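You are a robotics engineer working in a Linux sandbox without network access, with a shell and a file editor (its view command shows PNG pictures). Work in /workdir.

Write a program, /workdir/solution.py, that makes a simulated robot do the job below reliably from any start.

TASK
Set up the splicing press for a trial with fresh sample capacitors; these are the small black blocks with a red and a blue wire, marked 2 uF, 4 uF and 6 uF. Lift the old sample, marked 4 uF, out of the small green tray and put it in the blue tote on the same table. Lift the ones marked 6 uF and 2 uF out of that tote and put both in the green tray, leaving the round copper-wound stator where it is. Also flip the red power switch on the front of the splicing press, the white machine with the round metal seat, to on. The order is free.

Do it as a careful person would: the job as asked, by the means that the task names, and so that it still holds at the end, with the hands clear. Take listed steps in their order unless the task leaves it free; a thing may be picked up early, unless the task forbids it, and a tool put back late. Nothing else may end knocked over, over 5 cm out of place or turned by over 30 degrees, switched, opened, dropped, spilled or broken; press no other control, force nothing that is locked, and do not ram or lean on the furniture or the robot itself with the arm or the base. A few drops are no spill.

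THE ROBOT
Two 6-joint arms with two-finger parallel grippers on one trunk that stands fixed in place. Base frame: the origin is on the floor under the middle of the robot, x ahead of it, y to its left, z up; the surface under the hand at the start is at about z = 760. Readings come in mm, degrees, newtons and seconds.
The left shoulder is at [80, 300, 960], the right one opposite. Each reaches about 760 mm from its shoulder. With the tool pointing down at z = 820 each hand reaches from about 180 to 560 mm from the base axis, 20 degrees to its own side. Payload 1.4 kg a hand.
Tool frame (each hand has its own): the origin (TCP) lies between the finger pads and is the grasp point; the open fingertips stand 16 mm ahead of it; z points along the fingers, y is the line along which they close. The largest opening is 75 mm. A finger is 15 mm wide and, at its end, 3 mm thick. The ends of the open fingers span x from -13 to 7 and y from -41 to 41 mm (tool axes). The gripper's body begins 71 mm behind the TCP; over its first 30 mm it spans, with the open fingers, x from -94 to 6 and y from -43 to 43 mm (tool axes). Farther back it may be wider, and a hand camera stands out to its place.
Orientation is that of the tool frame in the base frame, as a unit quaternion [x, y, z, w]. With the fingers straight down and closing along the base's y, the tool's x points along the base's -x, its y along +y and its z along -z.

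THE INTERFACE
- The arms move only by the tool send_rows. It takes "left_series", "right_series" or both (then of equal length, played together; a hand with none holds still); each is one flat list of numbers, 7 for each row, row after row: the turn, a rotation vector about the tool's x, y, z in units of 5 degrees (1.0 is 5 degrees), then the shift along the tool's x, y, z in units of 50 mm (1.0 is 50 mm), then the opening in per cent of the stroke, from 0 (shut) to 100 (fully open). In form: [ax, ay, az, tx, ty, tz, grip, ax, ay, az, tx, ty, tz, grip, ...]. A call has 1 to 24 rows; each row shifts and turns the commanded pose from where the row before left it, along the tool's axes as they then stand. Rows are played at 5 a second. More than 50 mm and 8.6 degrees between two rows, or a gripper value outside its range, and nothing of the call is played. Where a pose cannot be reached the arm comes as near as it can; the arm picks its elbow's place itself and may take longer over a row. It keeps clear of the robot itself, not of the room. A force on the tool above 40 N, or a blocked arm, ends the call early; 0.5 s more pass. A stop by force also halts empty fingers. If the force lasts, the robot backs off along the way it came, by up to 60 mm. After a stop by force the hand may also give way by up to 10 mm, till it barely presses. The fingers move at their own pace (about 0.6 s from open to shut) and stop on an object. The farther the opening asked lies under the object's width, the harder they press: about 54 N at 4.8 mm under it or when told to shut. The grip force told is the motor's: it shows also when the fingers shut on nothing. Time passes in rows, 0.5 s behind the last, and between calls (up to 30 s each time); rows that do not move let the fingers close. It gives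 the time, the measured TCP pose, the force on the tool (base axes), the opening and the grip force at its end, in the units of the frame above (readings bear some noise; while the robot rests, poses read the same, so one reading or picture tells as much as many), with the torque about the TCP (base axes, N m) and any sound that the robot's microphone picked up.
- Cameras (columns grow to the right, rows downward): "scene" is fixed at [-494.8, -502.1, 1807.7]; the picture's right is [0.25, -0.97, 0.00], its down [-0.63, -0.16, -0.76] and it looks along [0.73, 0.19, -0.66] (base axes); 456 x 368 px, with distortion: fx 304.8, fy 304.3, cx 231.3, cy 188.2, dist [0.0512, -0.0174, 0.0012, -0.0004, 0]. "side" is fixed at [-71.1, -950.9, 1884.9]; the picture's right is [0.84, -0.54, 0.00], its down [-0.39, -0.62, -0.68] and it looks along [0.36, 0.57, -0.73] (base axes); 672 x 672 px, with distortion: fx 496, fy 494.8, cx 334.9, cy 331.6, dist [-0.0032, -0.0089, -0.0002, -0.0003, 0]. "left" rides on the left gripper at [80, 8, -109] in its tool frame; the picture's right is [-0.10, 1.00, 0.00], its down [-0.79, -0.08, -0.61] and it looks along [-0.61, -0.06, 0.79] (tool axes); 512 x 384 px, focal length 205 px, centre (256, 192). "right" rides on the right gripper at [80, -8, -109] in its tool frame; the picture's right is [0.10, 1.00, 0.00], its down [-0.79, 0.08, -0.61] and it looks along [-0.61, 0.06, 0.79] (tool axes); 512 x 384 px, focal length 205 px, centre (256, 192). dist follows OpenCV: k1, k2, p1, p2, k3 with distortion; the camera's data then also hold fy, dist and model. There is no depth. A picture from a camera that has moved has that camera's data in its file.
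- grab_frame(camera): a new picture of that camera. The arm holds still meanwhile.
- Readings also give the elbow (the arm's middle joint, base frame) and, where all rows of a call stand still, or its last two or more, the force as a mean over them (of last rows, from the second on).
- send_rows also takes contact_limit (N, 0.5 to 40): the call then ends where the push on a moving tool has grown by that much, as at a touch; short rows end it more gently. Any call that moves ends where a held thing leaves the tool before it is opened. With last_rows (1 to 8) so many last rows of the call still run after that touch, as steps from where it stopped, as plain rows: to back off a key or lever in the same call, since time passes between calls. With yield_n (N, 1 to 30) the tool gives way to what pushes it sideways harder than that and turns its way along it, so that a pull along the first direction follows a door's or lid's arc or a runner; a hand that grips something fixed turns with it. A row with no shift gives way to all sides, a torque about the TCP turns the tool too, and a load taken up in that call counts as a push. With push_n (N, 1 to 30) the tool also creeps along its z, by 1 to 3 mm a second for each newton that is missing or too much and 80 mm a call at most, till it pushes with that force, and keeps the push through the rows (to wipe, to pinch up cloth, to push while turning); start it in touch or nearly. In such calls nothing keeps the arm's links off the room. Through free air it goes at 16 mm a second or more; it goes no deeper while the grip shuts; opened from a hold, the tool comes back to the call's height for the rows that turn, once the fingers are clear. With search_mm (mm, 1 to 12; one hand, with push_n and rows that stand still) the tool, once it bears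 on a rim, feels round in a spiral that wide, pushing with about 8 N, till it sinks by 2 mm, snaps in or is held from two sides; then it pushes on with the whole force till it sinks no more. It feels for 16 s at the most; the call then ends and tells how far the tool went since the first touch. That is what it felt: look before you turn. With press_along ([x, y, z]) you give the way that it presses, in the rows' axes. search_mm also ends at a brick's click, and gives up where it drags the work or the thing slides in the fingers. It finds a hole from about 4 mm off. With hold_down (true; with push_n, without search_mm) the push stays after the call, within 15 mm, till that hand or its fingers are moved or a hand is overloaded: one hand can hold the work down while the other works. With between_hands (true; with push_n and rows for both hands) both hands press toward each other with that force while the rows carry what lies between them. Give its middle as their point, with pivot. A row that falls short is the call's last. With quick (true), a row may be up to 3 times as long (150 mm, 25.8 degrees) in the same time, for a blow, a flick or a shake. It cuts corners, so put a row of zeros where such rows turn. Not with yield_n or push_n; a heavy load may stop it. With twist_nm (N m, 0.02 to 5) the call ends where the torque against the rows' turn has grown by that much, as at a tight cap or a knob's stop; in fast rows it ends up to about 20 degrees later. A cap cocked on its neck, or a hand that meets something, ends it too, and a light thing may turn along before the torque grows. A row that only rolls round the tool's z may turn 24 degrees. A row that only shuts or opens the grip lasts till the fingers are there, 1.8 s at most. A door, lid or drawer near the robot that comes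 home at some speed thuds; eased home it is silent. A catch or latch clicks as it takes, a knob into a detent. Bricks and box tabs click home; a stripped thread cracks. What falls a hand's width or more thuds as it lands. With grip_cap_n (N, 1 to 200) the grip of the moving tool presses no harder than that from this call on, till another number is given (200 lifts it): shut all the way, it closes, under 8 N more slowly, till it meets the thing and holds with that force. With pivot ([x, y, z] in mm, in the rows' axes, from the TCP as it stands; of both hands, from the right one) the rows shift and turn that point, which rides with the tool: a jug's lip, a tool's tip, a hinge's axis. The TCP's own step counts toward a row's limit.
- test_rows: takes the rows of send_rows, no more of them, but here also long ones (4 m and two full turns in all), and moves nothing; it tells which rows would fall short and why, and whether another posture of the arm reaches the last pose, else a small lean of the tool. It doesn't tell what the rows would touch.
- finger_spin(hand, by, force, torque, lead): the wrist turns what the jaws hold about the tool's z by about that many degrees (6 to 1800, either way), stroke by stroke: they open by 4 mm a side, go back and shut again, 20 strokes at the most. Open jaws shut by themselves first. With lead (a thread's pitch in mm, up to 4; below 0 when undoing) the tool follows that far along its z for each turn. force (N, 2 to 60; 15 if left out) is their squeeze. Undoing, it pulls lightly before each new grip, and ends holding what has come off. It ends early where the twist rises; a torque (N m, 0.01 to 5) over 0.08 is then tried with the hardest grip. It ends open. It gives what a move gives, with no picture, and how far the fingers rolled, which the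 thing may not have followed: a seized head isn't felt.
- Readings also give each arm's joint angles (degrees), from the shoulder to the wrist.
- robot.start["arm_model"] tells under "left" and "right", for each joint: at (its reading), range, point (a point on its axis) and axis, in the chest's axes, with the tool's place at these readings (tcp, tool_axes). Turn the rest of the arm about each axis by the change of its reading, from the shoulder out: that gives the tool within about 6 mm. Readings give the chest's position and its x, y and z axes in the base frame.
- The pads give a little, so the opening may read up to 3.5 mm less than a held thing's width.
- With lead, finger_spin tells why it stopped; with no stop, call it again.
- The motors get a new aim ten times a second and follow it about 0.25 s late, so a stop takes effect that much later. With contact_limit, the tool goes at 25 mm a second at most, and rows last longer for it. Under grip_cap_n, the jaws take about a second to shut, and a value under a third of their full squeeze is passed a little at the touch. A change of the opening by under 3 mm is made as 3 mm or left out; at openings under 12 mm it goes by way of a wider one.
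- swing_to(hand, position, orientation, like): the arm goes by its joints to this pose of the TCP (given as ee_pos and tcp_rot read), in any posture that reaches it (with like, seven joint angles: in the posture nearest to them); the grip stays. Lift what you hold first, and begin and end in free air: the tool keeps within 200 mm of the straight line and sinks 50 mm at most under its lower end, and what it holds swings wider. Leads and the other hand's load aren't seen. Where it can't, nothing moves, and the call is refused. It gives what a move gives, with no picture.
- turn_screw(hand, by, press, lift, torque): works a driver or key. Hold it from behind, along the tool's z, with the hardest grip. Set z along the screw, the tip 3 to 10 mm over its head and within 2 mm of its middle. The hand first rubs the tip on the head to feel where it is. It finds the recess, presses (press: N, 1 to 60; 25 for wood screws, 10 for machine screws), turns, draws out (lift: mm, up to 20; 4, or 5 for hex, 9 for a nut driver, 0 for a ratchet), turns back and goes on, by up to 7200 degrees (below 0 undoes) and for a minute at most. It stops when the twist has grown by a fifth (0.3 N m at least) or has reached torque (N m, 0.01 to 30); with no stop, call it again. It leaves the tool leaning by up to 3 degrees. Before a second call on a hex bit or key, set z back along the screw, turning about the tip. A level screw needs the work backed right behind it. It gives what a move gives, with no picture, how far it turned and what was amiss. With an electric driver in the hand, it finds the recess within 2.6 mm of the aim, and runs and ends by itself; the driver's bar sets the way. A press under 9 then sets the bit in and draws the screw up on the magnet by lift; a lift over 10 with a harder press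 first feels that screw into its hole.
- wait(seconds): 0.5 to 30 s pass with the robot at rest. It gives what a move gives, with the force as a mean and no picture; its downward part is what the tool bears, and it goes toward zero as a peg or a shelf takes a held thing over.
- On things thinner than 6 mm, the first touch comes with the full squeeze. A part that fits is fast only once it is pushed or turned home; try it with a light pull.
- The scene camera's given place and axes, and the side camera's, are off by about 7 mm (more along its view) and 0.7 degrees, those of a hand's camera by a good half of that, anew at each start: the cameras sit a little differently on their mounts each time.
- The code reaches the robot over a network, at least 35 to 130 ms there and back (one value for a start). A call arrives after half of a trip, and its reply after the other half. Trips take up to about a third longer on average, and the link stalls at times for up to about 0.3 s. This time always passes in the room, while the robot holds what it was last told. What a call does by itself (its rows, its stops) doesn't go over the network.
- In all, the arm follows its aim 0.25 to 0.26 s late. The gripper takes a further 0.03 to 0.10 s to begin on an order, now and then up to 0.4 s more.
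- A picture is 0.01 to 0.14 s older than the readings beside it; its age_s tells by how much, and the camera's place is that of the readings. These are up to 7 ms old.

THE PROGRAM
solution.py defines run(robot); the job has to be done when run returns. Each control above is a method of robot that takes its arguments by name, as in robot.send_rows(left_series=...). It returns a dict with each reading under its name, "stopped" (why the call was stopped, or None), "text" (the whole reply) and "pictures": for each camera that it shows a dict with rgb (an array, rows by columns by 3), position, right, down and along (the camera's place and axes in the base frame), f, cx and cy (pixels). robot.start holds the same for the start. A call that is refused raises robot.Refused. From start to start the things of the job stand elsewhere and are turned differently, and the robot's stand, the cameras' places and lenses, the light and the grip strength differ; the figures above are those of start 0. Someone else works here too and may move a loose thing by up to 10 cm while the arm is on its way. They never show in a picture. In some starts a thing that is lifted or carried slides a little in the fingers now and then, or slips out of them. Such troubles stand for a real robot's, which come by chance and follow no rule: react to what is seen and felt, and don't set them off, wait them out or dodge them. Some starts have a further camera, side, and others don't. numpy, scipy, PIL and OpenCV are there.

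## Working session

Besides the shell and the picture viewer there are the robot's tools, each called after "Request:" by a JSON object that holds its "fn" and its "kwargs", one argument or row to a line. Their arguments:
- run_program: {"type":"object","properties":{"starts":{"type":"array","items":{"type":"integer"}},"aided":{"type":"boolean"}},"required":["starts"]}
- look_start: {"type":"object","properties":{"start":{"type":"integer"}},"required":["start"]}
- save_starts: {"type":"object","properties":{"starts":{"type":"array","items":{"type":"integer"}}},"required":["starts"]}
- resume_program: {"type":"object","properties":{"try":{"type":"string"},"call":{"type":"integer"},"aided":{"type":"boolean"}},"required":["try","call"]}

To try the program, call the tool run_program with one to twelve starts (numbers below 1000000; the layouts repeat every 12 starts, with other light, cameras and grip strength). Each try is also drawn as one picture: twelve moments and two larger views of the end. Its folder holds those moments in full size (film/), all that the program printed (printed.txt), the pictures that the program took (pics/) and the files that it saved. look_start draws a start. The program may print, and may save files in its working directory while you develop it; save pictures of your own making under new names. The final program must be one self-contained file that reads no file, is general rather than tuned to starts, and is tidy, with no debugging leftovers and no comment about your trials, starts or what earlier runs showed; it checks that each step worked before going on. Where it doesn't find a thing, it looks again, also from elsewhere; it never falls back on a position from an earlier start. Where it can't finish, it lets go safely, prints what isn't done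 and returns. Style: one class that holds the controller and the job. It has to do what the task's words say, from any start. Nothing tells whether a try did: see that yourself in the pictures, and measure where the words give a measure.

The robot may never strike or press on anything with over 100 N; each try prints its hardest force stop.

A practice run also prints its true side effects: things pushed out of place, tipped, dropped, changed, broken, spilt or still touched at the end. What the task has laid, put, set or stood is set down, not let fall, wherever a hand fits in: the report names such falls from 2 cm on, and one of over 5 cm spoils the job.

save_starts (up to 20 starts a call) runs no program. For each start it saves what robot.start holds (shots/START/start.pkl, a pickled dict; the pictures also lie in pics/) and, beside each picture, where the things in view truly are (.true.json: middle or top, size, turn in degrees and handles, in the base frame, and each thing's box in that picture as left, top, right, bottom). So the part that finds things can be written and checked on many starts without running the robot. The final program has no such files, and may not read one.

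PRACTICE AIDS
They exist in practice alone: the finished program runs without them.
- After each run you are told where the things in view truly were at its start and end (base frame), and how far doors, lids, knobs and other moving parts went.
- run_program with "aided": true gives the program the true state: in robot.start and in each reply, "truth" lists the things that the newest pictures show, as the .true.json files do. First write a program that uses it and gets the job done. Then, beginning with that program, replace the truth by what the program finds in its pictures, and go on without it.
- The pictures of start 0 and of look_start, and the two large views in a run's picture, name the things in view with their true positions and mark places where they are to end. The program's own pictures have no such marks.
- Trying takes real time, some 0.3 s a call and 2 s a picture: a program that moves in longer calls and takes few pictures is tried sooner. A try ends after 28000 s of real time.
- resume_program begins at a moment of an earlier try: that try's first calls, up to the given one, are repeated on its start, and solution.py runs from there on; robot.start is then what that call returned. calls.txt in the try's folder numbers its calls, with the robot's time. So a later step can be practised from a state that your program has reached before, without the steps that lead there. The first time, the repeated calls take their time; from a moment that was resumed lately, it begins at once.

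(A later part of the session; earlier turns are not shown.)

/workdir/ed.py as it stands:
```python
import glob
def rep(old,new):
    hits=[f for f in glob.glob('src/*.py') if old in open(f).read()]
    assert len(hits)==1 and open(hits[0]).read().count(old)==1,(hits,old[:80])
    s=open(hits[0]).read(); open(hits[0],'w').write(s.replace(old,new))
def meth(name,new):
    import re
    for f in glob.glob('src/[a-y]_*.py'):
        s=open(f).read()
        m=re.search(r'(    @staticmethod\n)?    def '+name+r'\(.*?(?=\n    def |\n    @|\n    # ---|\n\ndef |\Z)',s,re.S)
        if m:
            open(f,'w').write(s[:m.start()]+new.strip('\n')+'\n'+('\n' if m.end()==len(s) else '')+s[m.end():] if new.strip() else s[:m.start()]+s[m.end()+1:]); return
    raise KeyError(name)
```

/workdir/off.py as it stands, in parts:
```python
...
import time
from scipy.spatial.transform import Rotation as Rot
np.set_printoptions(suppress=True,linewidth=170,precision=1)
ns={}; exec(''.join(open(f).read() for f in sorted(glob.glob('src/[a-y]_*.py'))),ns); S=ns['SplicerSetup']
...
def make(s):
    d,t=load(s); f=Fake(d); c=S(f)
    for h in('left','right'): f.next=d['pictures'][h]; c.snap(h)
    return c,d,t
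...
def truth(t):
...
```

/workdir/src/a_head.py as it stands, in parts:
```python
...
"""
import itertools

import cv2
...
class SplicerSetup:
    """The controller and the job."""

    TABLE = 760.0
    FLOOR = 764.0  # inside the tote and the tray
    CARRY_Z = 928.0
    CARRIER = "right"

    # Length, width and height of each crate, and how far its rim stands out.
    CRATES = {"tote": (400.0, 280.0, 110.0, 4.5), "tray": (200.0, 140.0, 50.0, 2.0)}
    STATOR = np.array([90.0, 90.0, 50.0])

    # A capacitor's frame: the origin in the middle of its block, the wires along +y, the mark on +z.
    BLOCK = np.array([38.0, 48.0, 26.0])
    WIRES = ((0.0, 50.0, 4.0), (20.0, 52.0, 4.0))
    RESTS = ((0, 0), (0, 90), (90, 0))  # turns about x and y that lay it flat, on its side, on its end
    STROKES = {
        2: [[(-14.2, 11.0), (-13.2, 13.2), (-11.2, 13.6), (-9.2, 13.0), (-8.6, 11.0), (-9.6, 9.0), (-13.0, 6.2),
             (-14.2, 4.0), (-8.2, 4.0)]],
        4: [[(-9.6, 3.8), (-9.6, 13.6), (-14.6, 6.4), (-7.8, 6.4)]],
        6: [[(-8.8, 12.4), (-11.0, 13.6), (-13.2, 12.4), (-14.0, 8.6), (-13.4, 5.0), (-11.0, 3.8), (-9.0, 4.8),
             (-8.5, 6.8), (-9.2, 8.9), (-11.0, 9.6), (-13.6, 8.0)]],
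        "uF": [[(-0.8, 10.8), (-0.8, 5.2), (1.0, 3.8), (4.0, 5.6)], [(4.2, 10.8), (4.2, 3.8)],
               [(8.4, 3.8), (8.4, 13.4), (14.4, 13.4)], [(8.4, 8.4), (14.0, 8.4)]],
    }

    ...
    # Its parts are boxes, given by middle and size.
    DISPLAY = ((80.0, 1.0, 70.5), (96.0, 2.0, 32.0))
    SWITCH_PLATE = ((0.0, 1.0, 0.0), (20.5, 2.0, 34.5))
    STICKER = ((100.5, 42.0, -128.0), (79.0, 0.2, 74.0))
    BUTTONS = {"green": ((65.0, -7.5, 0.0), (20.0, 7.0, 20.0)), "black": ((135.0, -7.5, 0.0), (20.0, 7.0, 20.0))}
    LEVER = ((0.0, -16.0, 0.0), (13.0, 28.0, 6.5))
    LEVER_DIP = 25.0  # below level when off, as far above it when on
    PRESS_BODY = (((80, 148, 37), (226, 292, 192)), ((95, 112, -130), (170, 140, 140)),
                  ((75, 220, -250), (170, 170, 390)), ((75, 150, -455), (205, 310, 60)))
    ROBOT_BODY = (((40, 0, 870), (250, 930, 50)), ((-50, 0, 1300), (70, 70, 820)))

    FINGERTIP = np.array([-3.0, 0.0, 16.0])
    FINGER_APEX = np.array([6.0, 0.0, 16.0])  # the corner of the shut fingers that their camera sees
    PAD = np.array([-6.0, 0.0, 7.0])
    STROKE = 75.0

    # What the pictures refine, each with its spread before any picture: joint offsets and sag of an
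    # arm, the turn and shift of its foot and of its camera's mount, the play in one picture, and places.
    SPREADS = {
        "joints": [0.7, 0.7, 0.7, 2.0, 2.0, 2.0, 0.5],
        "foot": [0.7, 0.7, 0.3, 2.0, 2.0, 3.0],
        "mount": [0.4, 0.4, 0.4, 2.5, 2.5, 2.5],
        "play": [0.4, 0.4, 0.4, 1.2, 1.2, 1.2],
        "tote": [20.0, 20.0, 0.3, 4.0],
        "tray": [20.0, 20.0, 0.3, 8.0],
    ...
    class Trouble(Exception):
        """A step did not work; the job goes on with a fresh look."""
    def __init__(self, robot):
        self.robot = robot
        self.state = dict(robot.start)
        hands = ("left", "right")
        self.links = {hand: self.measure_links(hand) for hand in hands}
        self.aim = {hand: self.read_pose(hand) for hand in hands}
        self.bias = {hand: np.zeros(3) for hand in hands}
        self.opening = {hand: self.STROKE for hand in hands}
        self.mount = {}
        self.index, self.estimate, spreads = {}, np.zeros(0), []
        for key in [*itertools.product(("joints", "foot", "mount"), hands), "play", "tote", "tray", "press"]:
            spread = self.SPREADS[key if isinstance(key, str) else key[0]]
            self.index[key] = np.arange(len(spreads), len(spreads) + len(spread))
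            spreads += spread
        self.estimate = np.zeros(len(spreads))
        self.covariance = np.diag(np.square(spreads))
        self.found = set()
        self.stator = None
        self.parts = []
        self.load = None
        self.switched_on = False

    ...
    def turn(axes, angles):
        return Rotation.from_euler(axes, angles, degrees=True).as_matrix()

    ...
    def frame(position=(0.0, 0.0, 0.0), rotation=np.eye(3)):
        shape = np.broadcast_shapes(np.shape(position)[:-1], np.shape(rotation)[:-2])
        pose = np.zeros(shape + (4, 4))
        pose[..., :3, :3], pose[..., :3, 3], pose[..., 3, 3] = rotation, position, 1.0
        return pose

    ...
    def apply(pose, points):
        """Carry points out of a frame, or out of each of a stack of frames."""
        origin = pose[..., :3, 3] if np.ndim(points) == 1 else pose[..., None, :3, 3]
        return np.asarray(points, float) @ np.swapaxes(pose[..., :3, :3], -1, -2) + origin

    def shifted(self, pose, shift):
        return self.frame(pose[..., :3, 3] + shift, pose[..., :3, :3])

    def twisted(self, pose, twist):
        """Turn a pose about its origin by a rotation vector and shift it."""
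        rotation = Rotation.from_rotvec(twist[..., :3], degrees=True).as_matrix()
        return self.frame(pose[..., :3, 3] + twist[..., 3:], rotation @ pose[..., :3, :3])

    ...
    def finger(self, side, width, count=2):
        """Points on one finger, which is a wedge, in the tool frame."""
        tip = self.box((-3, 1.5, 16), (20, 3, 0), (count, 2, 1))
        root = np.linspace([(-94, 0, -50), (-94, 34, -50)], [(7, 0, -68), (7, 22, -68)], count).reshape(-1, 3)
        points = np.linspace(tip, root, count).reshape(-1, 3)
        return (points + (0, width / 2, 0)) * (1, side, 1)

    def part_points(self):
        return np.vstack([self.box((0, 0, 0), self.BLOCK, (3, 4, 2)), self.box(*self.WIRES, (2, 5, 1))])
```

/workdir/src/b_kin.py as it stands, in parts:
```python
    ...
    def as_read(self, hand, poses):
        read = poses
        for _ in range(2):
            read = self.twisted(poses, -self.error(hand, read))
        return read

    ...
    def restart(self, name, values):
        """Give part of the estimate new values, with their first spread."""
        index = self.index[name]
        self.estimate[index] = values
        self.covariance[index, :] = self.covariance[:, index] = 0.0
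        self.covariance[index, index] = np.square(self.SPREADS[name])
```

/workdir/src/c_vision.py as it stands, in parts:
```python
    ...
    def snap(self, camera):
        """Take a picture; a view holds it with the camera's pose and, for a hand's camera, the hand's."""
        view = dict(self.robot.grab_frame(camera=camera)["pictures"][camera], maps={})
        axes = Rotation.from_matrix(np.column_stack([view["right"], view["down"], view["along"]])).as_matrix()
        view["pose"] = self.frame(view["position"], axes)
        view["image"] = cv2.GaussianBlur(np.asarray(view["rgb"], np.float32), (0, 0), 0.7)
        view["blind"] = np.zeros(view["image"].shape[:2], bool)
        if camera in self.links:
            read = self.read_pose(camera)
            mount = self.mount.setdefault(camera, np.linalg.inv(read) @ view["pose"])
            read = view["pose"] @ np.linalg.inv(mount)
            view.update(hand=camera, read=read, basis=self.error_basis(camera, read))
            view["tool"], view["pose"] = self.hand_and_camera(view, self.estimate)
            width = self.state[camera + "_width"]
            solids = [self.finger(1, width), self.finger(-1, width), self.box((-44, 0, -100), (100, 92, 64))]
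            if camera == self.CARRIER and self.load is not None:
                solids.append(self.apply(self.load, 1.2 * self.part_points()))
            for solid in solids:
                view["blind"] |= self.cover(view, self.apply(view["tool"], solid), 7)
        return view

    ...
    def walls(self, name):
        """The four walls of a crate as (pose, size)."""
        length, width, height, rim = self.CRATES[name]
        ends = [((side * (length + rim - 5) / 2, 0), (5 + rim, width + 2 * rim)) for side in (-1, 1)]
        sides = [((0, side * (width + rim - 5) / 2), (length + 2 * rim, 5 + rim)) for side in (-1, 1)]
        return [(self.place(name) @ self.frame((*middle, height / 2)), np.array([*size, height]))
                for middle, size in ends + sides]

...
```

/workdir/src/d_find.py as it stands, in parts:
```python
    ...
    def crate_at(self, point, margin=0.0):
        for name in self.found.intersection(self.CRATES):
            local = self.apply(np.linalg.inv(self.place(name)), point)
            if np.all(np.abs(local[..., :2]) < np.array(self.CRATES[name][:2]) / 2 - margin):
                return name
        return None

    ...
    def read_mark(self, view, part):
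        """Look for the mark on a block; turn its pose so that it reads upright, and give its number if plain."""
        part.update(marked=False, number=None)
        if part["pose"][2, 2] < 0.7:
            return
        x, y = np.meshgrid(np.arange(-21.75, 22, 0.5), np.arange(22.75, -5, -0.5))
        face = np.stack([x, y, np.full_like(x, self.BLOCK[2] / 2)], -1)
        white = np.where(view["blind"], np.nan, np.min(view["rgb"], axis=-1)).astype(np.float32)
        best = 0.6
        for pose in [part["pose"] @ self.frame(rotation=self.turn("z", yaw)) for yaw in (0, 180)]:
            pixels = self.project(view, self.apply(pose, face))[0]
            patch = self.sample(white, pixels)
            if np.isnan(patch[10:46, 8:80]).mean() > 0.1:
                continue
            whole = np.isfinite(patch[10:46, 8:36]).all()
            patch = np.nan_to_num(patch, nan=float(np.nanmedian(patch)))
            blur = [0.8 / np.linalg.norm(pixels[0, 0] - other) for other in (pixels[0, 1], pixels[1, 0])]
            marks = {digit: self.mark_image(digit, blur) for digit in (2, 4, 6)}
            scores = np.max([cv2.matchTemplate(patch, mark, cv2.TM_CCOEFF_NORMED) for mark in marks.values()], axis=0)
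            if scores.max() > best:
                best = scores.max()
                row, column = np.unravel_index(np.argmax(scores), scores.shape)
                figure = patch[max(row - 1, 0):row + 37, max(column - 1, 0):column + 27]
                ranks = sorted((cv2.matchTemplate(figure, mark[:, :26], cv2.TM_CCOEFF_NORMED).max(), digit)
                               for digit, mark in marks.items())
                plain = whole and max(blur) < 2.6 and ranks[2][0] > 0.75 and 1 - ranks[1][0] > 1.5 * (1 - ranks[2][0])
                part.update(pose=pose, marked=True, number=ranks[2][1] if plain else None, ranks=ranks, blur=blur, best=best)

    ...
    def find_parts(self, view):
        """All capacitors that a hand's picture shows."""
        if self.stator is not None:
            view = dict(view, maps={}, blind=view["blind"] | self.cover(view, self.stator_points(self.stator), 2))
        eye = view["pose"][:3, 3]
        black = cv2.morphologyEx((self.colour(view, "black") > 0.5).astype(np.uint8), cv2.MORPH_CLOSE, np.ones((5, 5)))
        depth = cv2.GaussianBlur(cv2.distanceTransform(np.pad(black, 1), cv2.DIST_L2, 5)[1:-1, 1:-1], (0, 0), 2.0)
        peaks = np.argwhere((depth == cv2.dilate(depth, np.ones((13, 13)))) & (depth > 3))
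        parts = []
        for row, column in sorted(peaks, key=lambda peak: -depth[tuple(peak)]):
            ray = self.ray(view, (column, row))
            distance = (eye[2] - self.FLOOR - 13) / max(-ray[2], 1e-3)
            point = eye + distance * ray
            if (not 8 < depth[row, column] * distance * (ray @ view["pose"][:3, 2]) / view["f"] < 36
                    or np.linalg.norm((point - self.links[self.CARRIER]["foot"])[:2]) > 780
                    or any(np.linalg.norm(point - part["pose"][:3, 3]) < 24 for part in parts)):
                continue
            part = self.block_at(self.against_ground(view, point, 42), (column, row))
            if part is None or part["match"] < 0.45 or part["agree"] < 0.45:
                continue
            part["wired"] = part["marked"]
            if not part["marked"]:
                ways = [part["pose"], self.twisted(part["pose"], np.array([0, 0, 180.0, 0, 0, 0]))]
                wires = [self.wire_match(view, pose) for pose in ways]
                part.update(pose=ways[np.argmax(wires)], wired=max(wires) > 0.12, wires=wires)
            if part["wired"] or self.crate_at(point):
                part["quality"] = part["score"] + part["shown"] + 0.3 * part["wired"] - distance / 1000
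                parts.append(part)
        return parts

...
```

View /workdir/v/a.png

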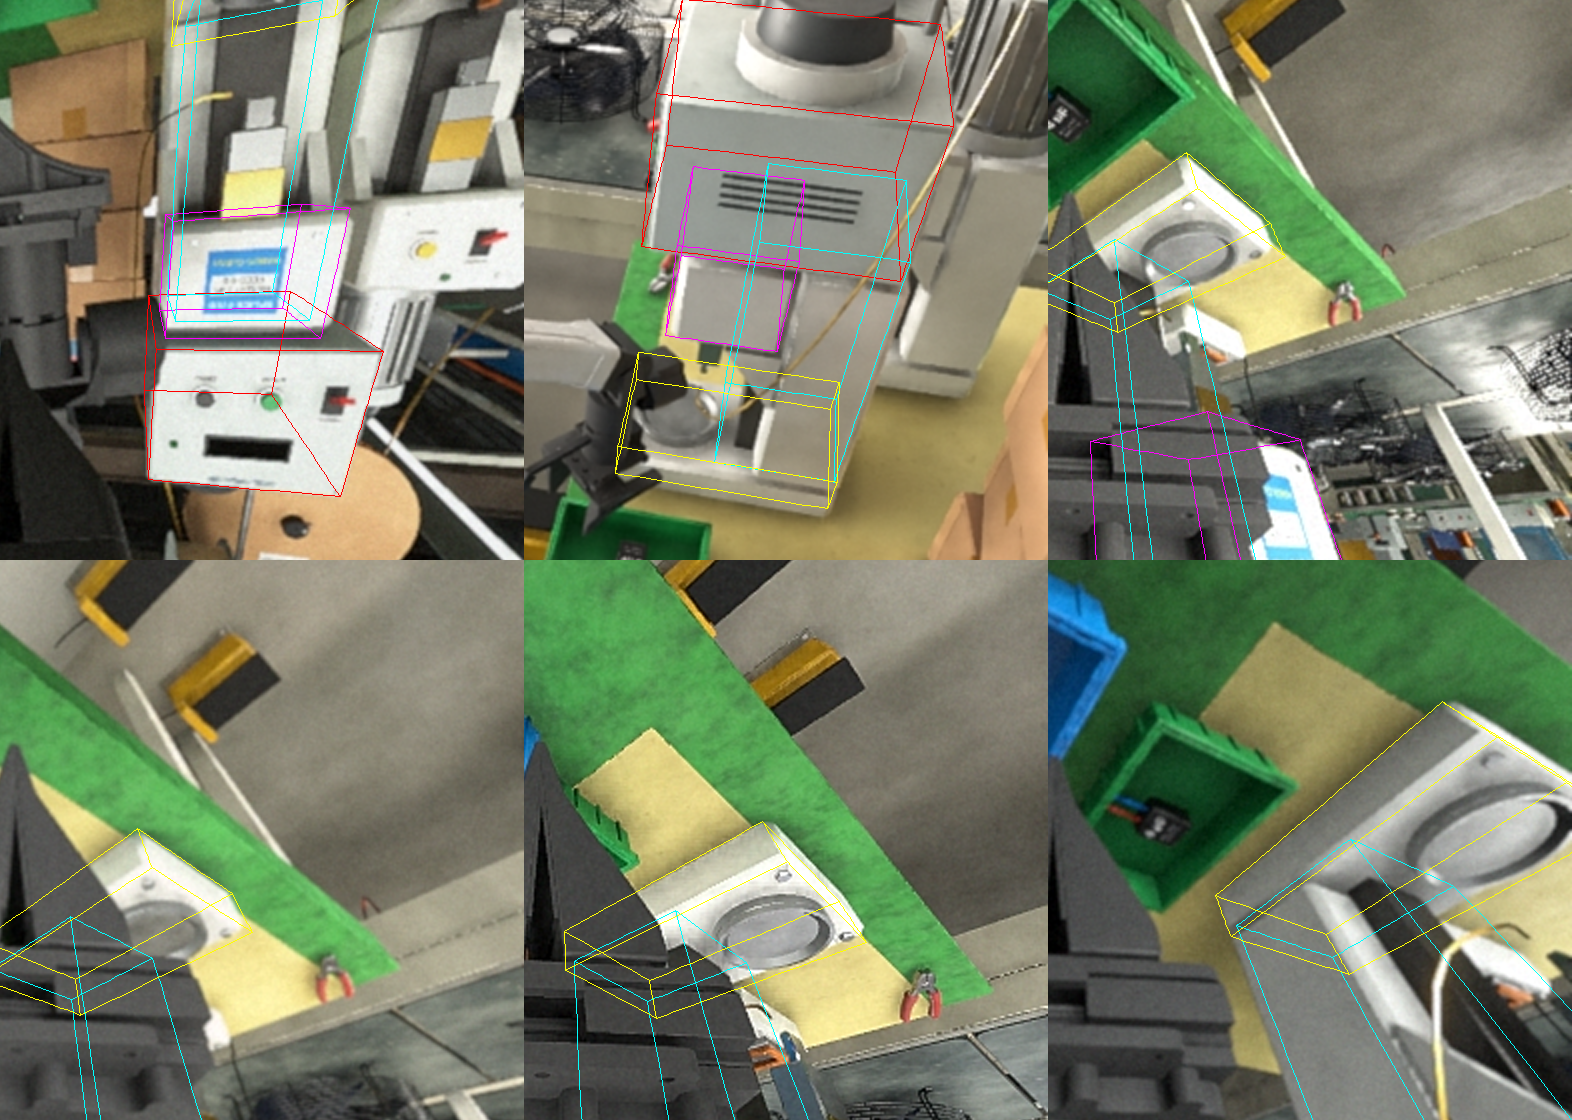

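```bash
cd /workdir; cat > e.py <<'E'
from ed import *
rep('''((75, 220, -250), (170, 170, 390)), ((75, 150, -455), (205, 310, 60)))''','''((100, 248, -250), (175, 110, 390)), ((100, 148, -455), (185, 306, 60)),
                  ((97, 95, -310), (70, 70, 230)))''')
rep('''        self.index, self.estimate, spreads = {}, np.zeros(0), []''','''        self.index, spreads = {}, []''')
rep('''        self.bias = {hand: np.zeros(3) for hand in hands}
''','')
rep('''        self.load = None
''','''        self.held = None
''')
rep(", ranks=ranks, blur=blur, best=best)",")")
rep(", wires=wires)",")")
rep("import itertools\n","import functools\nimport itertools\n")
rep("import Rotation\n","import Rotation, Slerp\n")
rep("FINGER_APEX = np.array([6.0, 0.0, 16.0])","FINGER_APEX = np.array([5.0, 0.0, 15.0])")
rep('''            if camera == self.CARRIER and self.load is not None:
                solids.append(self.apply(self.load, 1.2 * self.part_points()))
''','''            if camera == self.CARRIER and self.held:
                solids += [self.apply(pose, self.box((0, 0, 0), size + 3))
                           for pose, size in self.part_boxes(self.held["load"])]
''')
rep('''    def part_points(self):''','''    def part_boxes(self, pose):
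        return [(pose, self.BLOCK), (pose @ self.frame(self.WIRES[0]), np.array(self.WIRES[1]))]

    def part_points(self):''')
rep('''    CARRIER = "right"
''','''    CARRIER = "right"
    GOALS = {4: "tote", 6: "tray", 2: "tray"}

    # Poses to look from, as heading, radius, height, pitch, lean and roll (see polar_pose).
    PRESS_LOOKS = [(heading, 240, 1295, 105, 0, 0) for heading in (-30, -55, -5, 25)]
    OVERVIEWS = [(heading, 260, 1060, 165, 0, 0) for heading in (-65, -38, -12)]
    TABLE_LOOKS = [(heading, radius, height, pitch, 0, roll)
                   for radius, height, pitch, roll, headings in (
                       (400, 990, 170, 0, (-20, -45, -70)), (330, 985, 180, 80, (-85, -55, -25)),
                       (450, 960, 160, 0, (-15, -40, -65)), (330, 985, 180, -80, (-60, -30, 0)))
                   for heading in headings]
''')
meth('look','')
E
python e.py
cat > src/e_plan.py <<'E'
    # ---------------------------------------------------------------- planning

    def obstacles(self, without=None):
        """Everything known to stand in the way, as boxes (pose, size)."""
        boxes = [(self.frame(middle), np.array(size)) for middle, size in self.ROBOT_BODY]
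        for name in self.found.intersection(self.CRATES):
            boxes += self.walls(name)
        if "press" in self.found:
            boxes += [(self.place("press") @ self.frame(middle), np.array(size) + (24, 0, 0))
                      for middle, size in self.PRESS_BODY]
        if self.stator is not None:
            boxes += [(self.frame(self.stator, self.turn("z", yaw)), self.STATOR * (1.04, 0.43, 1.25))
                      for yaw in range(0, 180, 45)]
        for part in self.parts:
            if part is not without:
                boxes += self.part_boxes(part["pose"])
        return boxes

    @staticmethod
    def clearance(points, boxes):
        """The distance of each point from the nearest box; negative inside one."""
        flat = points.reshape(-1, 3).T.astype(np.float32)
        nearest = np.full(flat.shape[1], 500.0, np.float32)
        for pose, size in boxes:
            pose, size = pose.astype(np.float32), np.float32(size)[:, None]
            beyond = np.abs(pose[:3, :3].T @ (flat - pose[:3, 3:])) - size / 2
            outside = np.sqrt(np.square(np.maximum(beyond, 0)).sum(0))
            nearest = np.minimum(nearest, outside + np.minimum(beyond.max(0), 0))
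        return nearest.reshape(points.shape[:-1])

    def arm_clearance(self, hand, poses, width, boxes):
        """How near the hand, its camera and the forearm come to the boxes, for each pose."""
        shell = np.vstack([self.finger(1, width, 7), self.finger(-1, width, 7),
                           self.box((-44, 0, -86), (100, 86, 30), (6, 6, 2))])
        balls = np.array([(-44, 0, -120, 32), (-44, 0, -160, 34), (80, 0, -109, 20), (45, 0, -122, 12), (10, 0, -135, 12)])
        posture = self.posture(hand, poses)
        elbow, joint, wrist = (posture["points"][..., k:k + 1, :] for k in (2, 3, 4))
        arm = np.concatenate([elbow + np.linspace(0, 1, 7)[:, None] * (joint - elbow), (joint + wrist) / 2,
                              wrist + np.array([[30], [55]]) * posture["axes"][..., 4:5, :]], -2)
        radii = np.r_[np.zeros(len(shell)), balls[:, 3], np.full(arm.shape[-2], 37)]
        points = np.concatenate([self.apply(poses, np.vstack([shell, balls[:, :3]])), arm], -2)
        return (self.clearance(points, boxes) - radii).min(-1)

    @staticmethod
    def tightness(clearance):
        return np.square(np.maximum(18.0 - clearance, 0)) / 6

    def strain(self, hand, poses):
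        """A cost for poses near the arm's limits; infinite beyond them."""
        posture = self.posture(hand, self.as_read(hand, poses))
        cost = 0.8 * np.maximum(16 - posture["spare"], 0) + 1.5 * np.maximum(7 - posture["margin"], 0)
        return np.where((posture["spare"] > 1) & (posture["margin"] > 1), cost, np.inf)

    def within_reach(self, hand, poses, pull=0.0):
        """The poses, drawn toward the arm's foot by this much, or as far as its reach demands."""
        posture = self.posture(hand, self.as_read(hand, poses))
        return self.shifted(poses, -np.maximum(1.0 - posture["spare"], pull)[..., None] * posture["out"])

    def way_up(self, poses, retreat):
        """For each low pose, six poses from it up to carrying height; the third is the one to look from."""
        rise = np.maximum(self.CARRY_Z - poses[..., 2, 3], 0)[..., None] * np.array([0, 0.14, 0.3, 0.5, 0.72, 1.0])
        way = self.shifted(poses[..., None, :, :], rise[..., None] * (0, 0, 1))
        return self.within_reach(self.CARRIER, way, np.multiply.outer(retreat, [0, 0, 0, 0.2, 0.6, 1.0]))

    @staticmethod
    def choose(costs, raters):
        """The index and cost of the cheapest candidate.

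        Each rater is (function, batch size); it adds a cost to candidates, and runs only on those still in the race.
        """
        costs, stage = np.array(costs, float), np.zeros(len(costs), int)
        while True:
            best = int(np.argmin(costs))
            if stage[best] == len(raters) or not np.isfinite(costs[best]):
                return best, costs[best]
            rate, batch = raters[stage[best]]
            waiting = np.flatnonzero((stage == stage[best]) & np.isfinite(costs))
            chosen = waiting[np.argsort(costs[waiting], kind="stable")[:batch]]
            costs[chosen] += rate(chosen)
            stage[chosen] += 1

    def way_cost(self, ways, widths, loads, boxes):
        """A cost for ways on which the hand or its load pass close to something; infinite where the hand hits."""
        widths, hand = np.broadcast_to(widths, len(ways)), np.zeros(len(ways))
        for width in np.unique(widths):
            hand[widths == width] = self.arm_clearance(self.CARRIER, ways[widths == width], width, boxes).min(-1)
        load = self.clearance(self.apply(ways @ loads[..., None, :, :], self.part_points()), boxes).min((-1, -2))
        margin = self.posture(self.CARRIER, ways)["margin"].min(-1)
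        return np.where((hand > 1) & (margin > 0), self.tightness(hand) + self.tightness(load + 6), np.inf)

    def plan_grasp(self, part):
        """The best way down to a capacitor: (way, opening, its width, its pose in the hand)."""
        hand, pose = self.CARRIER, part["pose"]
        axis = 0 if abs(pose[2, 0]) < 0.7 else 2
        width, half = self.BLOCK[axis], np.abs(pose[2, :3]) @ self.BLOCK / 2
        flip, nod, lean, skew, slide, room, retreat = np.array(list(itertools.product(
            (0, 180), range(-30, 31, 10), (0, -7, 7, -14, 14, -21, 21), (0, -14, 14), (0, -9, 9), (30, 20, 12),
            (0, 60))), float).T
        yaw = np.degrees(np.arctan2(pose[1, axis], pose[0, axis])) - 90 + flip
        openings = np.minimum(width + room + 0.6 * np.abs(skew), self.STROKE)
        rotation = self.turn("ZXY", np.column_stack([yaw + skew, lean, 180 + nod]))
        position = pose[:3, 3] + slide[:, None] * np.cross(pose[:3, axis], (0, 0, 1)) - rotation @ self.PAD
        lowest = rotation[:, 2] @ self.FINGERTIP - 10 * np.abs(rotation[:, 2, 0]) - openings / 2 * np.abs(rotation[:, 2, 1])
        position[:, 2] = pose[2, 3] + half - 22 - np.abs(lean) / 7 - lowest
        poses = self.frame(position, rotation)
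        squared = self.turn("ZY", np.column_stack([yaw, 180 + nod]))
        loads = np.linalg.inv(self.frame(self.apply(poses, self.PAD) - squared @ self.PAD, squared)) @ pose
        costs = (nod ** 2 / 70 + lean ** 2 / 14 + skew ** 2 / 25 + np.abs(slide) / 3 + (30 - room) ** 2 / 22
                 + retreat / 30 + np.minimum(self.gap(poses, self.pose(hand))[1] / 3, 8))
        boxes = self.obstacles(without=part)

        @functools.lru_cache(maxsize=None)
        def onward(grip):
            load = loads[np.argmax((flip == grip[0]) & (nod == grip[1]))]
            return np.clip(self.plan_place(dict(part, load=load, width=width), part["goal"])[1] - 10, 0, 200)

        best, cost = self.choose(costs, [
            (lambda k: self.strain(hand, poses[k]), 1500),
            (lambda k: self.way_cost(self.way_up(poses[k], retreat[k]), openings[k], loads[k], boxes), 40),
            (lambda k: onward((flip[k[0]], nod[k[0]])), 1)])
        if not np.isfinite(cost):
            raise self.Trouble("the hand cannot get at a capacitor")
        self.note("grasp", cost, [a[best] for a in (flip, nod, lean, skew, slide, room, retreat)])  # DEV
        return self.way_up(poses[best], retreat[best]), openings[best], width, loads[best]

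    def plan_place(self, held, crate):
        """The best way down for laying the held capacitor in a crate, and its cost."""
        hand, place = self.CARRIER, self.place(crate)
        foot = self.links[hand]["foot"]
        others = [box for part in self.parts if part["pose"] is not held["pose"] for box in self.part_boxes(part["pose"])]
        if crate == "tray":
            spots = self.apply(place, self.box((0, 0, 0), (120, 30, 0), (9, 3, 1)))
            slots = self.apply(place, np.array([(-45, 0, 0), (45, 0, 0)]))
            wish = slots[np.argmax(np.minimum(self.clearance(slots, others), 60) - np.linalg.norm(slots - foot, axis=1) / 20)]
            costs = np.linalg.norm(spots - wish, axis=1) / 4
        else:
            spots = self.apply(place, self.box((0, 0, 0), (280, 160, 0), (11, 7, 1)))
            costs = np.linalg.norm(spots - place[:3, 3], axis=1) / 40
        spot, yaw, tilt, retreat = np.array(list(itertools.product(
            range(len(spots)), range(0, 360, 15), (0, 6, 12, 18), (0, 60)))).T
        out = (spots - foot)[spot] * (1, 1, 0)
        tilting = Rotation.from_rotvec(np.cross(out, (0, 0, 1)) * (tilt / np.linalg.norm(out, axis=1))[:, None], degrees=True)
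        rest = held["pose"][:3, :3]
        level = rest[:, 1 if abs(rest[2, 1]) < 0.7 else 0]
        upright = self.turn("zx", np.column_stack([yaw - np.degrees(np.arctan2(level[1], level[0])), 0 * yaw])) @ rest
        rotation = tilting.as_matrix() @ place[:3, :3] @ upright
        position = spots[spot] - rotation @ (0, self.WIRES[1][1] / 2, 0)
        position[:, 2] = self.FLOOR - (rotation[:, 2] @ self.part_points().T).min(1)
        lying = self.frame(position, rotation)
        poses = lying @ np.linalg.inv(held["load"])
        costs = (costs[spot] + tilt ** 2 / 10 + retreat / 30 + (crate == "tray") * np.abs(yaw % 180 - 90) / 5
                 + (held is self.held) * np.minimum(sum(self.gap(poses, self.shifted(self.pose(hand), 0))[1:]) / 3, 8))
        boxes = self.obstacles(without=next((part for part in self.parts if part["pose"] is held["pose"]), None))

        def crowding(k):
            points = self.apply(lying[k], self.part_points())
            wanted = 45.0 if crate == "tote" else 25.0
            cost = np.maximum(wanted - self.clearance(points, others).min(-1), 0) / 1.5
            return np.where(self.clearance(points, boxes).min(-1) > 3, cost, np.inf)

        best, cost = self.choose(costs, [
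            (crowding, 600), (lambda k: self.strain(hand, poses[k]), 600),
            (lambda k: self.way_cost(self.way_up(poses[k], retreat[k]), held["width"] + 14, held["load"], boxes), 40)])
        if held is self.held: self.note("place", cost, self.apply(np.linalg.inv(place), spots[spot[best]]), yaw[best], tilt[best], retreat[best])  # DEV
        return self.way_up(poses[best], retreat[best]), cost

    def switch_poses(self, rotation):
        """With the hand turned so in the press's frame: before the lever, under it, past it, and drawn back."""
        tips = np.array([(0, -75, -32), (0, -14, -32), (0, -14, 0), (0, -75, -4)], float)
        rotation = rotation[..., None, :, :]
        return self.place("press") @ self.frame(tips - rotation @ self.FINGERTIP, rotation)

    def plan_switch(self, hand):
        """How to turn the hand for lifting the lever with the flat of the shut fingers; None if out of reach."""
        yaw, pitch, roll = np.array(list(itertools.product(
            range(-50, 51, 10), range(-20, 21, 10), (90, 70, 110, -90, -70, -110))), float).T
        rotations = self.turn("ZXZ", np.column_stack([yaw, pitch - 90, 90 + roll]))
        ways = self.switch_poses(rotations)
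        boxes = [(self.place("press") @ self.frame(middle), size)
                 for middle, size in (*self.PRESS_BODY, *self.BUTTONS.values())]

        def nearness(k):
            clearance = self.arm_clearance(hand, ways[k], 0.0, boxes).min(-1)
            return np.where(clearance > 5, self.tightness(clearance + 4), np.inf)

        best, cost = self.choose(yaw ** 2 / 100 + pitch ** 2 / 50 + np.abs(np.abs(roll) - 90) / 3 + 3 * (roll < 0),
                                 [(lambda k: self.strain(hand, ways[k]).max(-1), 400), (nearness, 20)])
        self.note("switch", hand, cost, yaw[best], pitch[best], roll[best])  # DEV
        return rotations[best] if np.isfinite(cost) else None

E
cat > t4.py <<'E'
from off import *
import sys
S.note=lambda s,*a: print('   ',*[np.array(x) if isinstance(x,(list,float)) else x for x in a])
for s in map(int,sys.argv[1:]):
    c,d,t=make(s); T=truth(t); print(s)
    for n in('tote','tray','press'): c.restart(n,T[n]); c.found.add(n)
    c.stator=T['stator']*(1,1,0)+(0,0,789)
    c.parts=[dict(pose=p,goal=g) for p,g in zip(T['caps'],('tote','tray','tray'))]
    for h in('left','right'): c.plan_switch(h)
    for p in list(c.parts):
        t0=time.time()
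        try: way,op,w,load=c.plan_grasp(p)
        except S.Trouble as e: print(e); continue
        cl=c.arm_clearance('right',way,op,c.obstacles(p)).min()
        c.parts=[q for q in c.parts if q is not p]; c.held=dict(p,load=load,width=w)
        w2,cost=c.plan_place(c.held,p['goal']); c.held=None
        print('      clear %.0f %.0f  t %.1f'%(cl,c.arm_clearance('right',w2,w+14,c.obstacles()).min(),time.time()-t0))
        c.parts.append(dict(pose=w2[0]@load,goal=p['goal']))
E
python t4.py 0 1 2 4 5 6 19 8 9 22 11 2>&1 | sed -E 's/(\.[0-9])[0-9]+/\1/g; s/  +/ /g'
```

```text
0
Traceback (most recent call last):
 File "/workdir/t4.py", line 9, in <module>
 for h in('left','right'): c.plan_switch(h)
 ~~~~~~~~~~~~~^^^
 File "<string>", line 932, in plan_switch
 File "<string>", line 825, in choose
 File "<string>", line 933, in <lambda>
 File "<string>", line 796, in strain
 File "<string>", line 256, in as_read
 File "<string>", line 128, in twisted
 File "scipy/spatial/transform/_rotation.pyx", line 1280, in scipy.spatial.transform._rotation.Rotation.from_rotvec
ValueError: Expected `rot_vec` to have shape (3,) or (N, 3), got (330, 4, 3)
```

```bash
cd /workdir; cat > e.py <<'E'
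from ed import *
rep('''        rotation = Rotation.from_rotvec(twist[..., :3], degrees=True).as_matrix()
        return self.frame(pose[..., :3, 3] + twist[..., 3:], rotation @ pose[..., :3, :3])''','''        rotation = Rotation.from_rotvec(twist[..., :3].reshape(-1, 3), degrees=True).as_matrix()
        rotation = rotation.reshape(twist.shape[:-1] + (3, 3))
        return self.frame(pose[..., :3, 3] + twist[..., 3:], rotation @ pose[..., :3, :3])''')
rep('self.plan_place(dict(part, load=load, width=width), part["goal"])','self.plan_place(part, load, part["goal"])')
rep('''def plan_place(self, held, crate):
        """The best way down for laying the held capacitor in a crate, and its cost."""''','''def plan_place(self, part, load, crate):
        """The best way down for laying a capacitor, with this pose in the hand, in a crate; and its cost."""''')
rep('''[box for part in self.parts if part["pose"] is not held["pose"] for box in self.part_boxes(part["pose"])]''','''[box for other in self.parts if other is not part for box in self.part_boxes(other["pose"])]''')
rep('rest = held["pose"][:3, :3]','rest = part["pose"][:3, :3]')
rep('np.linalg.inv(held["load"])','np.linalg.inv(load)')
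rep('''(held is self.held) * np.minimum(sum(self.gap(poses, self.shifted(self.pose(hand), 0))[1:]) / 3, 8))''','''(part is self.held) * self.detour(poses))''')
rep('''np.minimum(self.gap(poses, self.pose(hand))[1] / 3, 8))''','''self.detour(poses))''')
rep('''self.obstacles(without=next((part for part in self.parts if part["pose"] is held["pose"]), None))''','''self.obstacles(without=part)
        opening = self.load_width(load) + self.RELEASE''')
rep('held["width"] + 14, held["load"], boxes','opening, load, boxes')
rep('if held is self.held: self.note','if part is self.held: self.note')
rep('(way, opening, its width, its pose in the hand)','(way, opening, its pose in the hand)')
rep('openings[best], width, loads[best]','openings[best], loads[best]')
rep('''    STROKE = 75.0
''','''    STROKE = 75.0
    RELEASE = 14.0  # how far the fingers open to let go
''')
rep('''    def plan_grasp(self''','''    def detour(self, poses):
        """A small cost for giving up the way that the hand is already on."""
        here = self.pose(self.CARRIER)
        aside = np.linalg.norm((poses - here)[..., :2, 3], axis=-1)
        return np.minimum(self.gap(poses, here)[1] / 2 + np.maximum(aside - 15, 0) / 8, 12)

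    def load_width(self, load):
        return np.abs(load[1, :3]) @ self.BLOCK

    def plan_grasp(self''')
E
python e.py; sed -i "s/way,op,w,load=/w=38;way,op,load=/; s/c.plan_place(c.held,p/c.plan_place(c.held,load,p/" t4.py
python t4.py 0 1 2 4 5 6 19 8 9 22 11 2>&1 | sed -E 's/(\.[0-9])[0-9]+/\1/g; s/  +/ /g'
```

```text
0
 switch left 2.0 0.0 10.0 90.0
 switch right 3.0 10.0 10.0 90.0
 grasp 53.8 [180. -10. 0. 14. 9. 30. 0.]
 place 16.9 [-28. -53.3 0. ] 270 0 0
 clear 15 21 t 1.6
 grasp 30.0 [ 0. -20. 0. 0. 0. 30. 0.]
 place 31.8 [ 30. -15. 0.] 330 0 0
 clear 15 14 t 0.7
 grasp 82.2 [ 0. -30. 0. 0. 0. 30. 0.]
 place 78.3 [-45. 0. 0.] 285 6 0
 clear 16 2 t 1.6
1
 switch left 2.0 0.0 10.0 90.0
 switch right 3.0 10.0 10.0 90.0
 grasp 51.6 [180. 0. 7. 0. 9. 30. 0.]
 place 13.5 [-28. 53.3 0. ] 90 0 0
 clear 13 29 t 0.6
 grasp 30.6 [ 0. -20. 0. 0. 0. 30. 0.]
 place 31.8 [30. 15. 0.] 30 0 0
 clear 15 14 t 0.9
 grasp 104.0 [180. -20. 7. 0. 9. 30. 0.]
 place 71.0 [-60. 0. 0.] 270 12 0
 clear 7 3 t 3.8
2
 switch left 2.0 0.0 10.0 90.0
 switch right 3.0 10.0 10.0 90.0
 grasp 45.7 [ 0. -10. 0. 0. 0. 30. 0.]
 place 12.7 [-28. -0. 0.] 270 0 0
 clear 12 32 t 0.9
 grasp 21.0 [ 0. -20. 0. 0. 0. 30. 0.]
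 place 24.8 [45. 0. 0.] 90 0 0
 clear 16 9 t 0.3
 grasp 30.8 [ 0. -20. -7. 0. 0. 30. 60.]
 place 29.5 [-30. 0. 0.] 90 0 0
 clear 18 9 t 0.8
4
 switch left 0.0 0.0 0.0 90.0
 switch right 3.0 10.0 10.0 90.0
 grasp 42.8 [ 0. -10. 0. 0. -9. 30. 0.]
 place 12.7 [-28. 0. 0.] 270 0 0
 clear 17 28 t 0.8
 grasp 25.8 [ 0. -20. 0. 0. 0. 30. 0.]
 place 24.8 [45. -0. 0.] 90 0 0
 clear 15 9 t 0.4
 grasp 23.4 [ 0. -20. -7. 0. 0. 30. 0.]
 place 19.8 [-45. 0. 0.] 90 6 0
 clear 17 13 t 0.2
5
 switch left 2.0 0.0 10.0 90.0
 switch right 1.0 10.0 0.0 90.0
 grasp 42.8 [ 0. -10. 0. 0. -9. 30. 0.]
 place 12.7 [-28. 0. 0.] 270 0 0
 clear 17 28 t 0.9
 grasp 21.7 [ 0. -20. 0. 0. 0. 30. 0.]
 place 24.8 [45. 0. 0.] 90 0 0
 clear 16 9 t 0.3
 grasp 21.8 [ 0. -20. 0. 0. 0. 30. 0.]
 place 23.9 [-45. 0. 0.] 90 6 0
 clear 14 11 t 0.5
6
 switch left 0.0 0.0 0.0 90.0
 switch right 11.7 20.0 10.0 90.0
 grasp 45.7 [ 0. -10. 0. 0. -9. 30. 0.]
 place 16.1 [-28. 0. 0.] 90 0 0
 clear 18 21 t 1.1
 grasp 22.8 [ 0. -20. 0. 0. 0. 30. 0.]
 place 22.5 [30. 0. 0.] 90 6 0
 clear 16 14 t 0.2
 grasp 42.1 [ 0. -30. 0. 0. 0. 30. 0.]
 place 38.5 [-30. 0. 0.] 75 0 0
 clear 16 8 t 0.8
19
 switch left 10.4 0.0 20.0 90.0
 switch right 18.1 20.0 20.0 90.0
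 grasp 50.4 [ 0. -20. -7. 0. -9. 30. 0.]
 place 12.9 [-28. 26.7 0. ] 270 0 0
 clear 19 28 t 0.5
 grasp 32.0 [ 0. -20. 0. 0. 0. 30. 0.]
 place 35.7 [30. 15. 0.] 15 0 0
 clear 16 13 t 1.0
 grasp 76.2 [ 0. -30. 0. 0. 0. 30. 0.]
 place 73.0 [-60. -0. 0.] 90 12 0
 clear 17 2 t 1.9
8
 switch left 0.0 0.0 0.0 90.0
 switch right 9.2 20.0 10.0 90.0
 grasp 60.6 [180. -10. 0. 14. 0. 30. 60.]
 place 13.5 [-28. 53.3 0. ] 90 0 0
 clear 12 31 t 1.0
 grasp 49.8 [180. 0. -7. 0. 9. 30. 0.]
 place 24.2 [30. -0. 0.] 270 6 0
 clear 5 13 t 1.1
 grasp 35.3 [180. 10. -7. 0. 0. 30. 60.]
 place 34.0 [-45. -0. 0.] 270 12 0
 clear 17 11 t 0.7
9
 switch left 10.4 0.0 20.0 90.0
 switch right 18.2 20.0 20.0 90.0
 grasp 41.1 [ 0. -20. 0. 0. 0. 30. 0.]
 place 16.8 [-28. 0. 0.] 90 0 0
 clear 20 21 t 0.6
 grasp 22.4 [ 0. -20. 0. 0. 0. 30. 0.]
 place 23.5 [30. 0. 0.] 90 6 0
 clear 15 13 t 0.2
 grasp 21.1 [ 0. -20. 0. 0. 0. 30. 0.]
 place 22.0 [-45. 0. 0.] 90 6 0
 clear 14 12 t 0.3
22
 switch left 0.0 0.0 0.0 90.0
 switch right 3.0 10.0 10.0 90.0
 grasp 40.1 [ 0. -10. 0. 0. -9. 30. 0.]
 place 12.7 [-28. 0. 0.] 270 0 0
 clear 17 28 t 0.8
 grasp 21.5 [ 0. -20. 0. 0. 0. 30. 0.]
 place 23.8 [30. 0. 0.] 90 6 0
 clear 15 13 t 0.3
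 grasp 23.2 [ 0. -20. -7. 0. 0. 30. 60.]
 place 19.2 [-45. 0. 0.] 90 6 0
 clear 18 13 t 0.1
11
 switch left 0.0 0.0 0.0 90.0
 switch right 12.0 20.0 10.0 90.0
 grasp 42.6 [ 0. -20. 0. 0. 0. 30. 0.]
 place 16.3 [-28. 0. 0.] 270 6 0
 clear 15 21 t 0.6
 grasp 24.5 [ 0. -20. 0. 0. 0. 30. 0.]
 place 24.8 [45. 0. 0.] 90 0 0
 clear 15 9 t 0.3
 grasp 54.7 [ 0. -30. -14. -14. -9. 30. 0.]
 place 22.6 [-30. 0. 0.] 75 0 0
 clear 18 13 t 0.4
```

```bash
cd /workdir; cat > e.py <<'E'
from ed import *
meth('plan_place','''
    def plan_place(self, part, load, crate):
        """The best way down for laying a capacitor, with this pose in the hand, in a crate; and its cost.

        The first one in the tray is planned with a twin, so that it leaves room for the second.
        """
        hand, place = self.CARRIER, self.place(crate)
        others = [other["pose"] for other in self.parts if other is not part]
        paired = crate == "tray" and not any(self.crate_at(pose[:3, 3]) == "tray" for pose in others)
        span, counts, apart = {"tray": ((120, 18, 0), (9, 3, 1), 28.0), "tote": ((280, 160, 0), (11, 7, 1), 45.0)}[crate]
        spots = self.box((0, 0, 0), span, counts) @ place[:3, :3].T
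        spot, yaw, tilt, retreat = np.array(list(itertools.product(
            range(len(spots)), range(0, 360, 15), (0, 6, 12, 18), (0, 60)))).T
        out = (spots + place[:3, 3] - self.links[hand]["foot"])[spot] * (1, 1, 0)
        tilting = np.cross(out, (0, 0, 1)) * (tilt / np.linalg.norm(out, axis=1))[:, None]
        rest = part["pose"][:3, :3]
        level = rest[:, 1 if abs(rest[2, 1]) < 0.7 else 0]
        turned = self.turn("zx", np.column_stack([yaw - np.degrees(np.arctan2(level[1], level[0])), 0 * yaw])) @ rest
        rotation = Rotation.from_rotvec(tilting, degrees=True).as_matrix() @ place[:3, :3] @ turned
        position = place[:3, 3] + spots[spot] - rotation @ (0, self.WIRES[1][1] / 2, 0)
        position[:, 2] = self.FLOOR - (rotation[:, 2] @ self.part_points().T).min(1)
        lying = self.frame(position, rotation)
        layouts = [lying, self.shifted(lying, -2 * spots[spot])][:1 + paired]
        poses = [each @ np.linalg.inv(load) for each in layouts]
        costs = tilt ** 2 / 10 + retreat / 30 + (part is self.held) * self.detour(poses[0])
        costs += np.linalg.norm(spots[spot], axis=1) / 40 + paired * (600 - np.linalg.norm(out, axis=1)) / 30
        boxes, opening = self.obstacles(without=part), self.load_width(load) + self.RELEASE

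        def crowding(k):
            points = self.apply(lying[k], self.part_points())
            room = self.clearance(points, [box for pose in others for box in self.part_boxes(pose)])
            if paired:
                twin = self.apply(np.linalg.inv(lying[k]) @ layouts[1][k], self.part_points())
                room = self.clearance(twin, self.part_boxes(np.eye(4)))
            walls = self.clearance(points, boxes).min(-1)
            return np.where(walls > 3, np.maximum(apart - room.min(-1), 0) ** 2 / 10, np.inf)

        def passage(k):
            return sum(self.way_cost(self.way_up(each[k], retreat[k]), opening, load, boxes) for each in poses)

        best, cost = self.choose(costs, [
            (lambda k: sum(self.strain(hand, each[k]) for each in poses), 1500), (crowding, 500), (passage, 30)])
        if part is self.held: self.note("place", cost, spots[spot[best]] @ place[:3, :2], yaw[best], tilt[best], retreat[best])  # DEV
        return self.way_up(poses[0][best], retreat[best]), cost / len(poses)
''')
rep('''(length + rim - 5) / 2, 0), (5 + rim,''','''(length + rim - 4) / 2, 0), (4 + rim,''')
rep('''(width + rim - 5) / 2), (length + 2 * rim, 5 + rim))''','''(width + rim - 4) / 2), (length + 2 * rim, 4 + rim))''')
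rep('self.tightness(load + 6)','self.tightness(load + 8)')
rep('''def onward(grip):
            load = loads[np.argmax((flip == grip[0]) & (nod == grip[1]))]''','''def onward(*grip):
            load = loads[np.argmax((flip == grip[0]) & (nod == grip[1]) & (slide == grip[2]))]''')
rep("onward((flip[k[0]], nod[k[0]]))","onward(flip[k[0]], nod[k[0]], slide[k[0]])")
E
python e.py; sed -i "s/    for h in('left','right'): c.plan_switch(h)//; s/for x in a\])/for x in a],end='')/" t4.py
python t4.py 0 1 2 6 19 8 9 11 2>&1 | sed -E 's/(\.[0-9])[0-9]+/\1/g; s/  +/ /g'
```

```text
0
 grasp 42.7 [180. -10. 0. 14. 9. 30. 0.] place 16.2 [-28. -53.3] 270 0 0 clear 16 21 t 0.9
 grasp 34.4 [ 0. -20. 0. 0. 0. 30. 0.] place 64.3 [-30. 0.] 0 6 0 clear 16 15 t 4.3
 grasp 57.1 [ 0. -10. 0. 0. -9. 30. 0.] place 60.6 [30. -0.] 0 6 0 clear 14 16 t 1.9
1
 grasp 40.1 [180. 0. 7. 0. 9. 30. 0.] place 13.3 [-28. 26.7] 90 0 0 clear 14 28 t 0.3
 grasp 33.7 [ 0. -20. 0. 0. -9. 30. 0.] place 57.8 [-30. 0.] 0 6 0 clear 19 21 t 1.9
 grasp 56.3 [ 0. -10. 0. 0. -9. 30. 0.] place 59.6 [30. -0.] 0 6 0 clear 14 16 t 4.6
2
 grasp 32.8 [ 0. -10. 0. 0. 0. 30. 0.] place 12.7 [-28. -0.] 270 0 0 clear 13 33 t 0.3
 grasp 23.1 [ 0. -20. 0. 0. 0. 30. 0.] place 42.7 [-30. 0.] 90 0 0 clear 17 9 t 2.2
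 grasp 24.5 [ 0. -20. -7. 0. 0. 30. 60.] place 20.2 [45. 0.] 90 0 0 clear 19 11 t 0.4
6
 grasp 33.9 [ 0. -10. 0. 0. -9. 30. 0.] place 15.3 [-28. 0.] 90 0 0 clear 18 21 t 0.4
 grasp 23.2 [ 0. -20. 0. 0. -9. 30. 0.] place 34.2 [30. -0.] 75 6 0 clear 17 14 t 1.2
 grasp 33.4 [ 0. -20. 0. 0. 0. 30. 0.] place 36.2 [-30. 9.] 60 6 0 clear 15 8 t 1.0
19
 grasp 39.4 [ 0. -20. -7. 0. -9. 30. 0.] place 12.9 [-28. 26.7] 270 0 0 clear 19 29 t 0.2
 grasp 30.3 [ 0. -20. 0. 0. -9. 30. 0.] place 51.3 [30. -0.] 105 12 0 clear 21 9 t 1.5
 grasp 27.8 [ 0. -30. 0. 0. -9. 30. 0.] place 20.5 [-45. 9.] 90 6 0 clear 18 14 t 0.8
8
 grasp 48.6 [180. -10. 0. 14. 0. 30. 60.] place 13.5 [-28. 53.3] 90 0 0 clear 12 32 t 0.6
 grasp 51.5 [180. 0. -7. 0. 9. 30. 0.] place 40.3 [-30. 0.] 270 6 0 clear 5 9 t 2.3
 grasp 42.4 [180. 10. -7. 0. 0. 30. 60.] place 40.6 [45. -9.] 105 0 0 clear 17 7 t 2.0
9
 grasp 30.7 [ 0. -20. 0. 0. 0. 30. 0.] place 16.5 [-28. 0.] 90 0 0 clear 21 22 t 0.3
 grasp 18.8 [ 0. -20. 0. 0. 0. 30. 0.] place 30.5 [30. -0.] 90 6 0 clear 16 13 t 0.4
 grasp 19.7 [ 0. -20. 0. 0. 0. 30. 0.] place 20.3 [-45. 9.] 90 6 0 clear 15 15 t 0.2
11
 grasp 32.2 [ 0. -20. 0. 0. 0. 30. 0.] place 16.3 [-28. -0.] 270 6 0 clear 15 22 t 0.2
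 grasp 21.0 [ 0. -20. 0. 0. 0. 30. 0.] place 36.1 [30. -0.] 90 6 0 clear 16 12 t 0.5
 grasp 54.7 [ 0. -30. -14. -14. -9. 30. 0.] place 20.9 [-45. -9.] 90 6 0 clear 18 15 t 0.4
```

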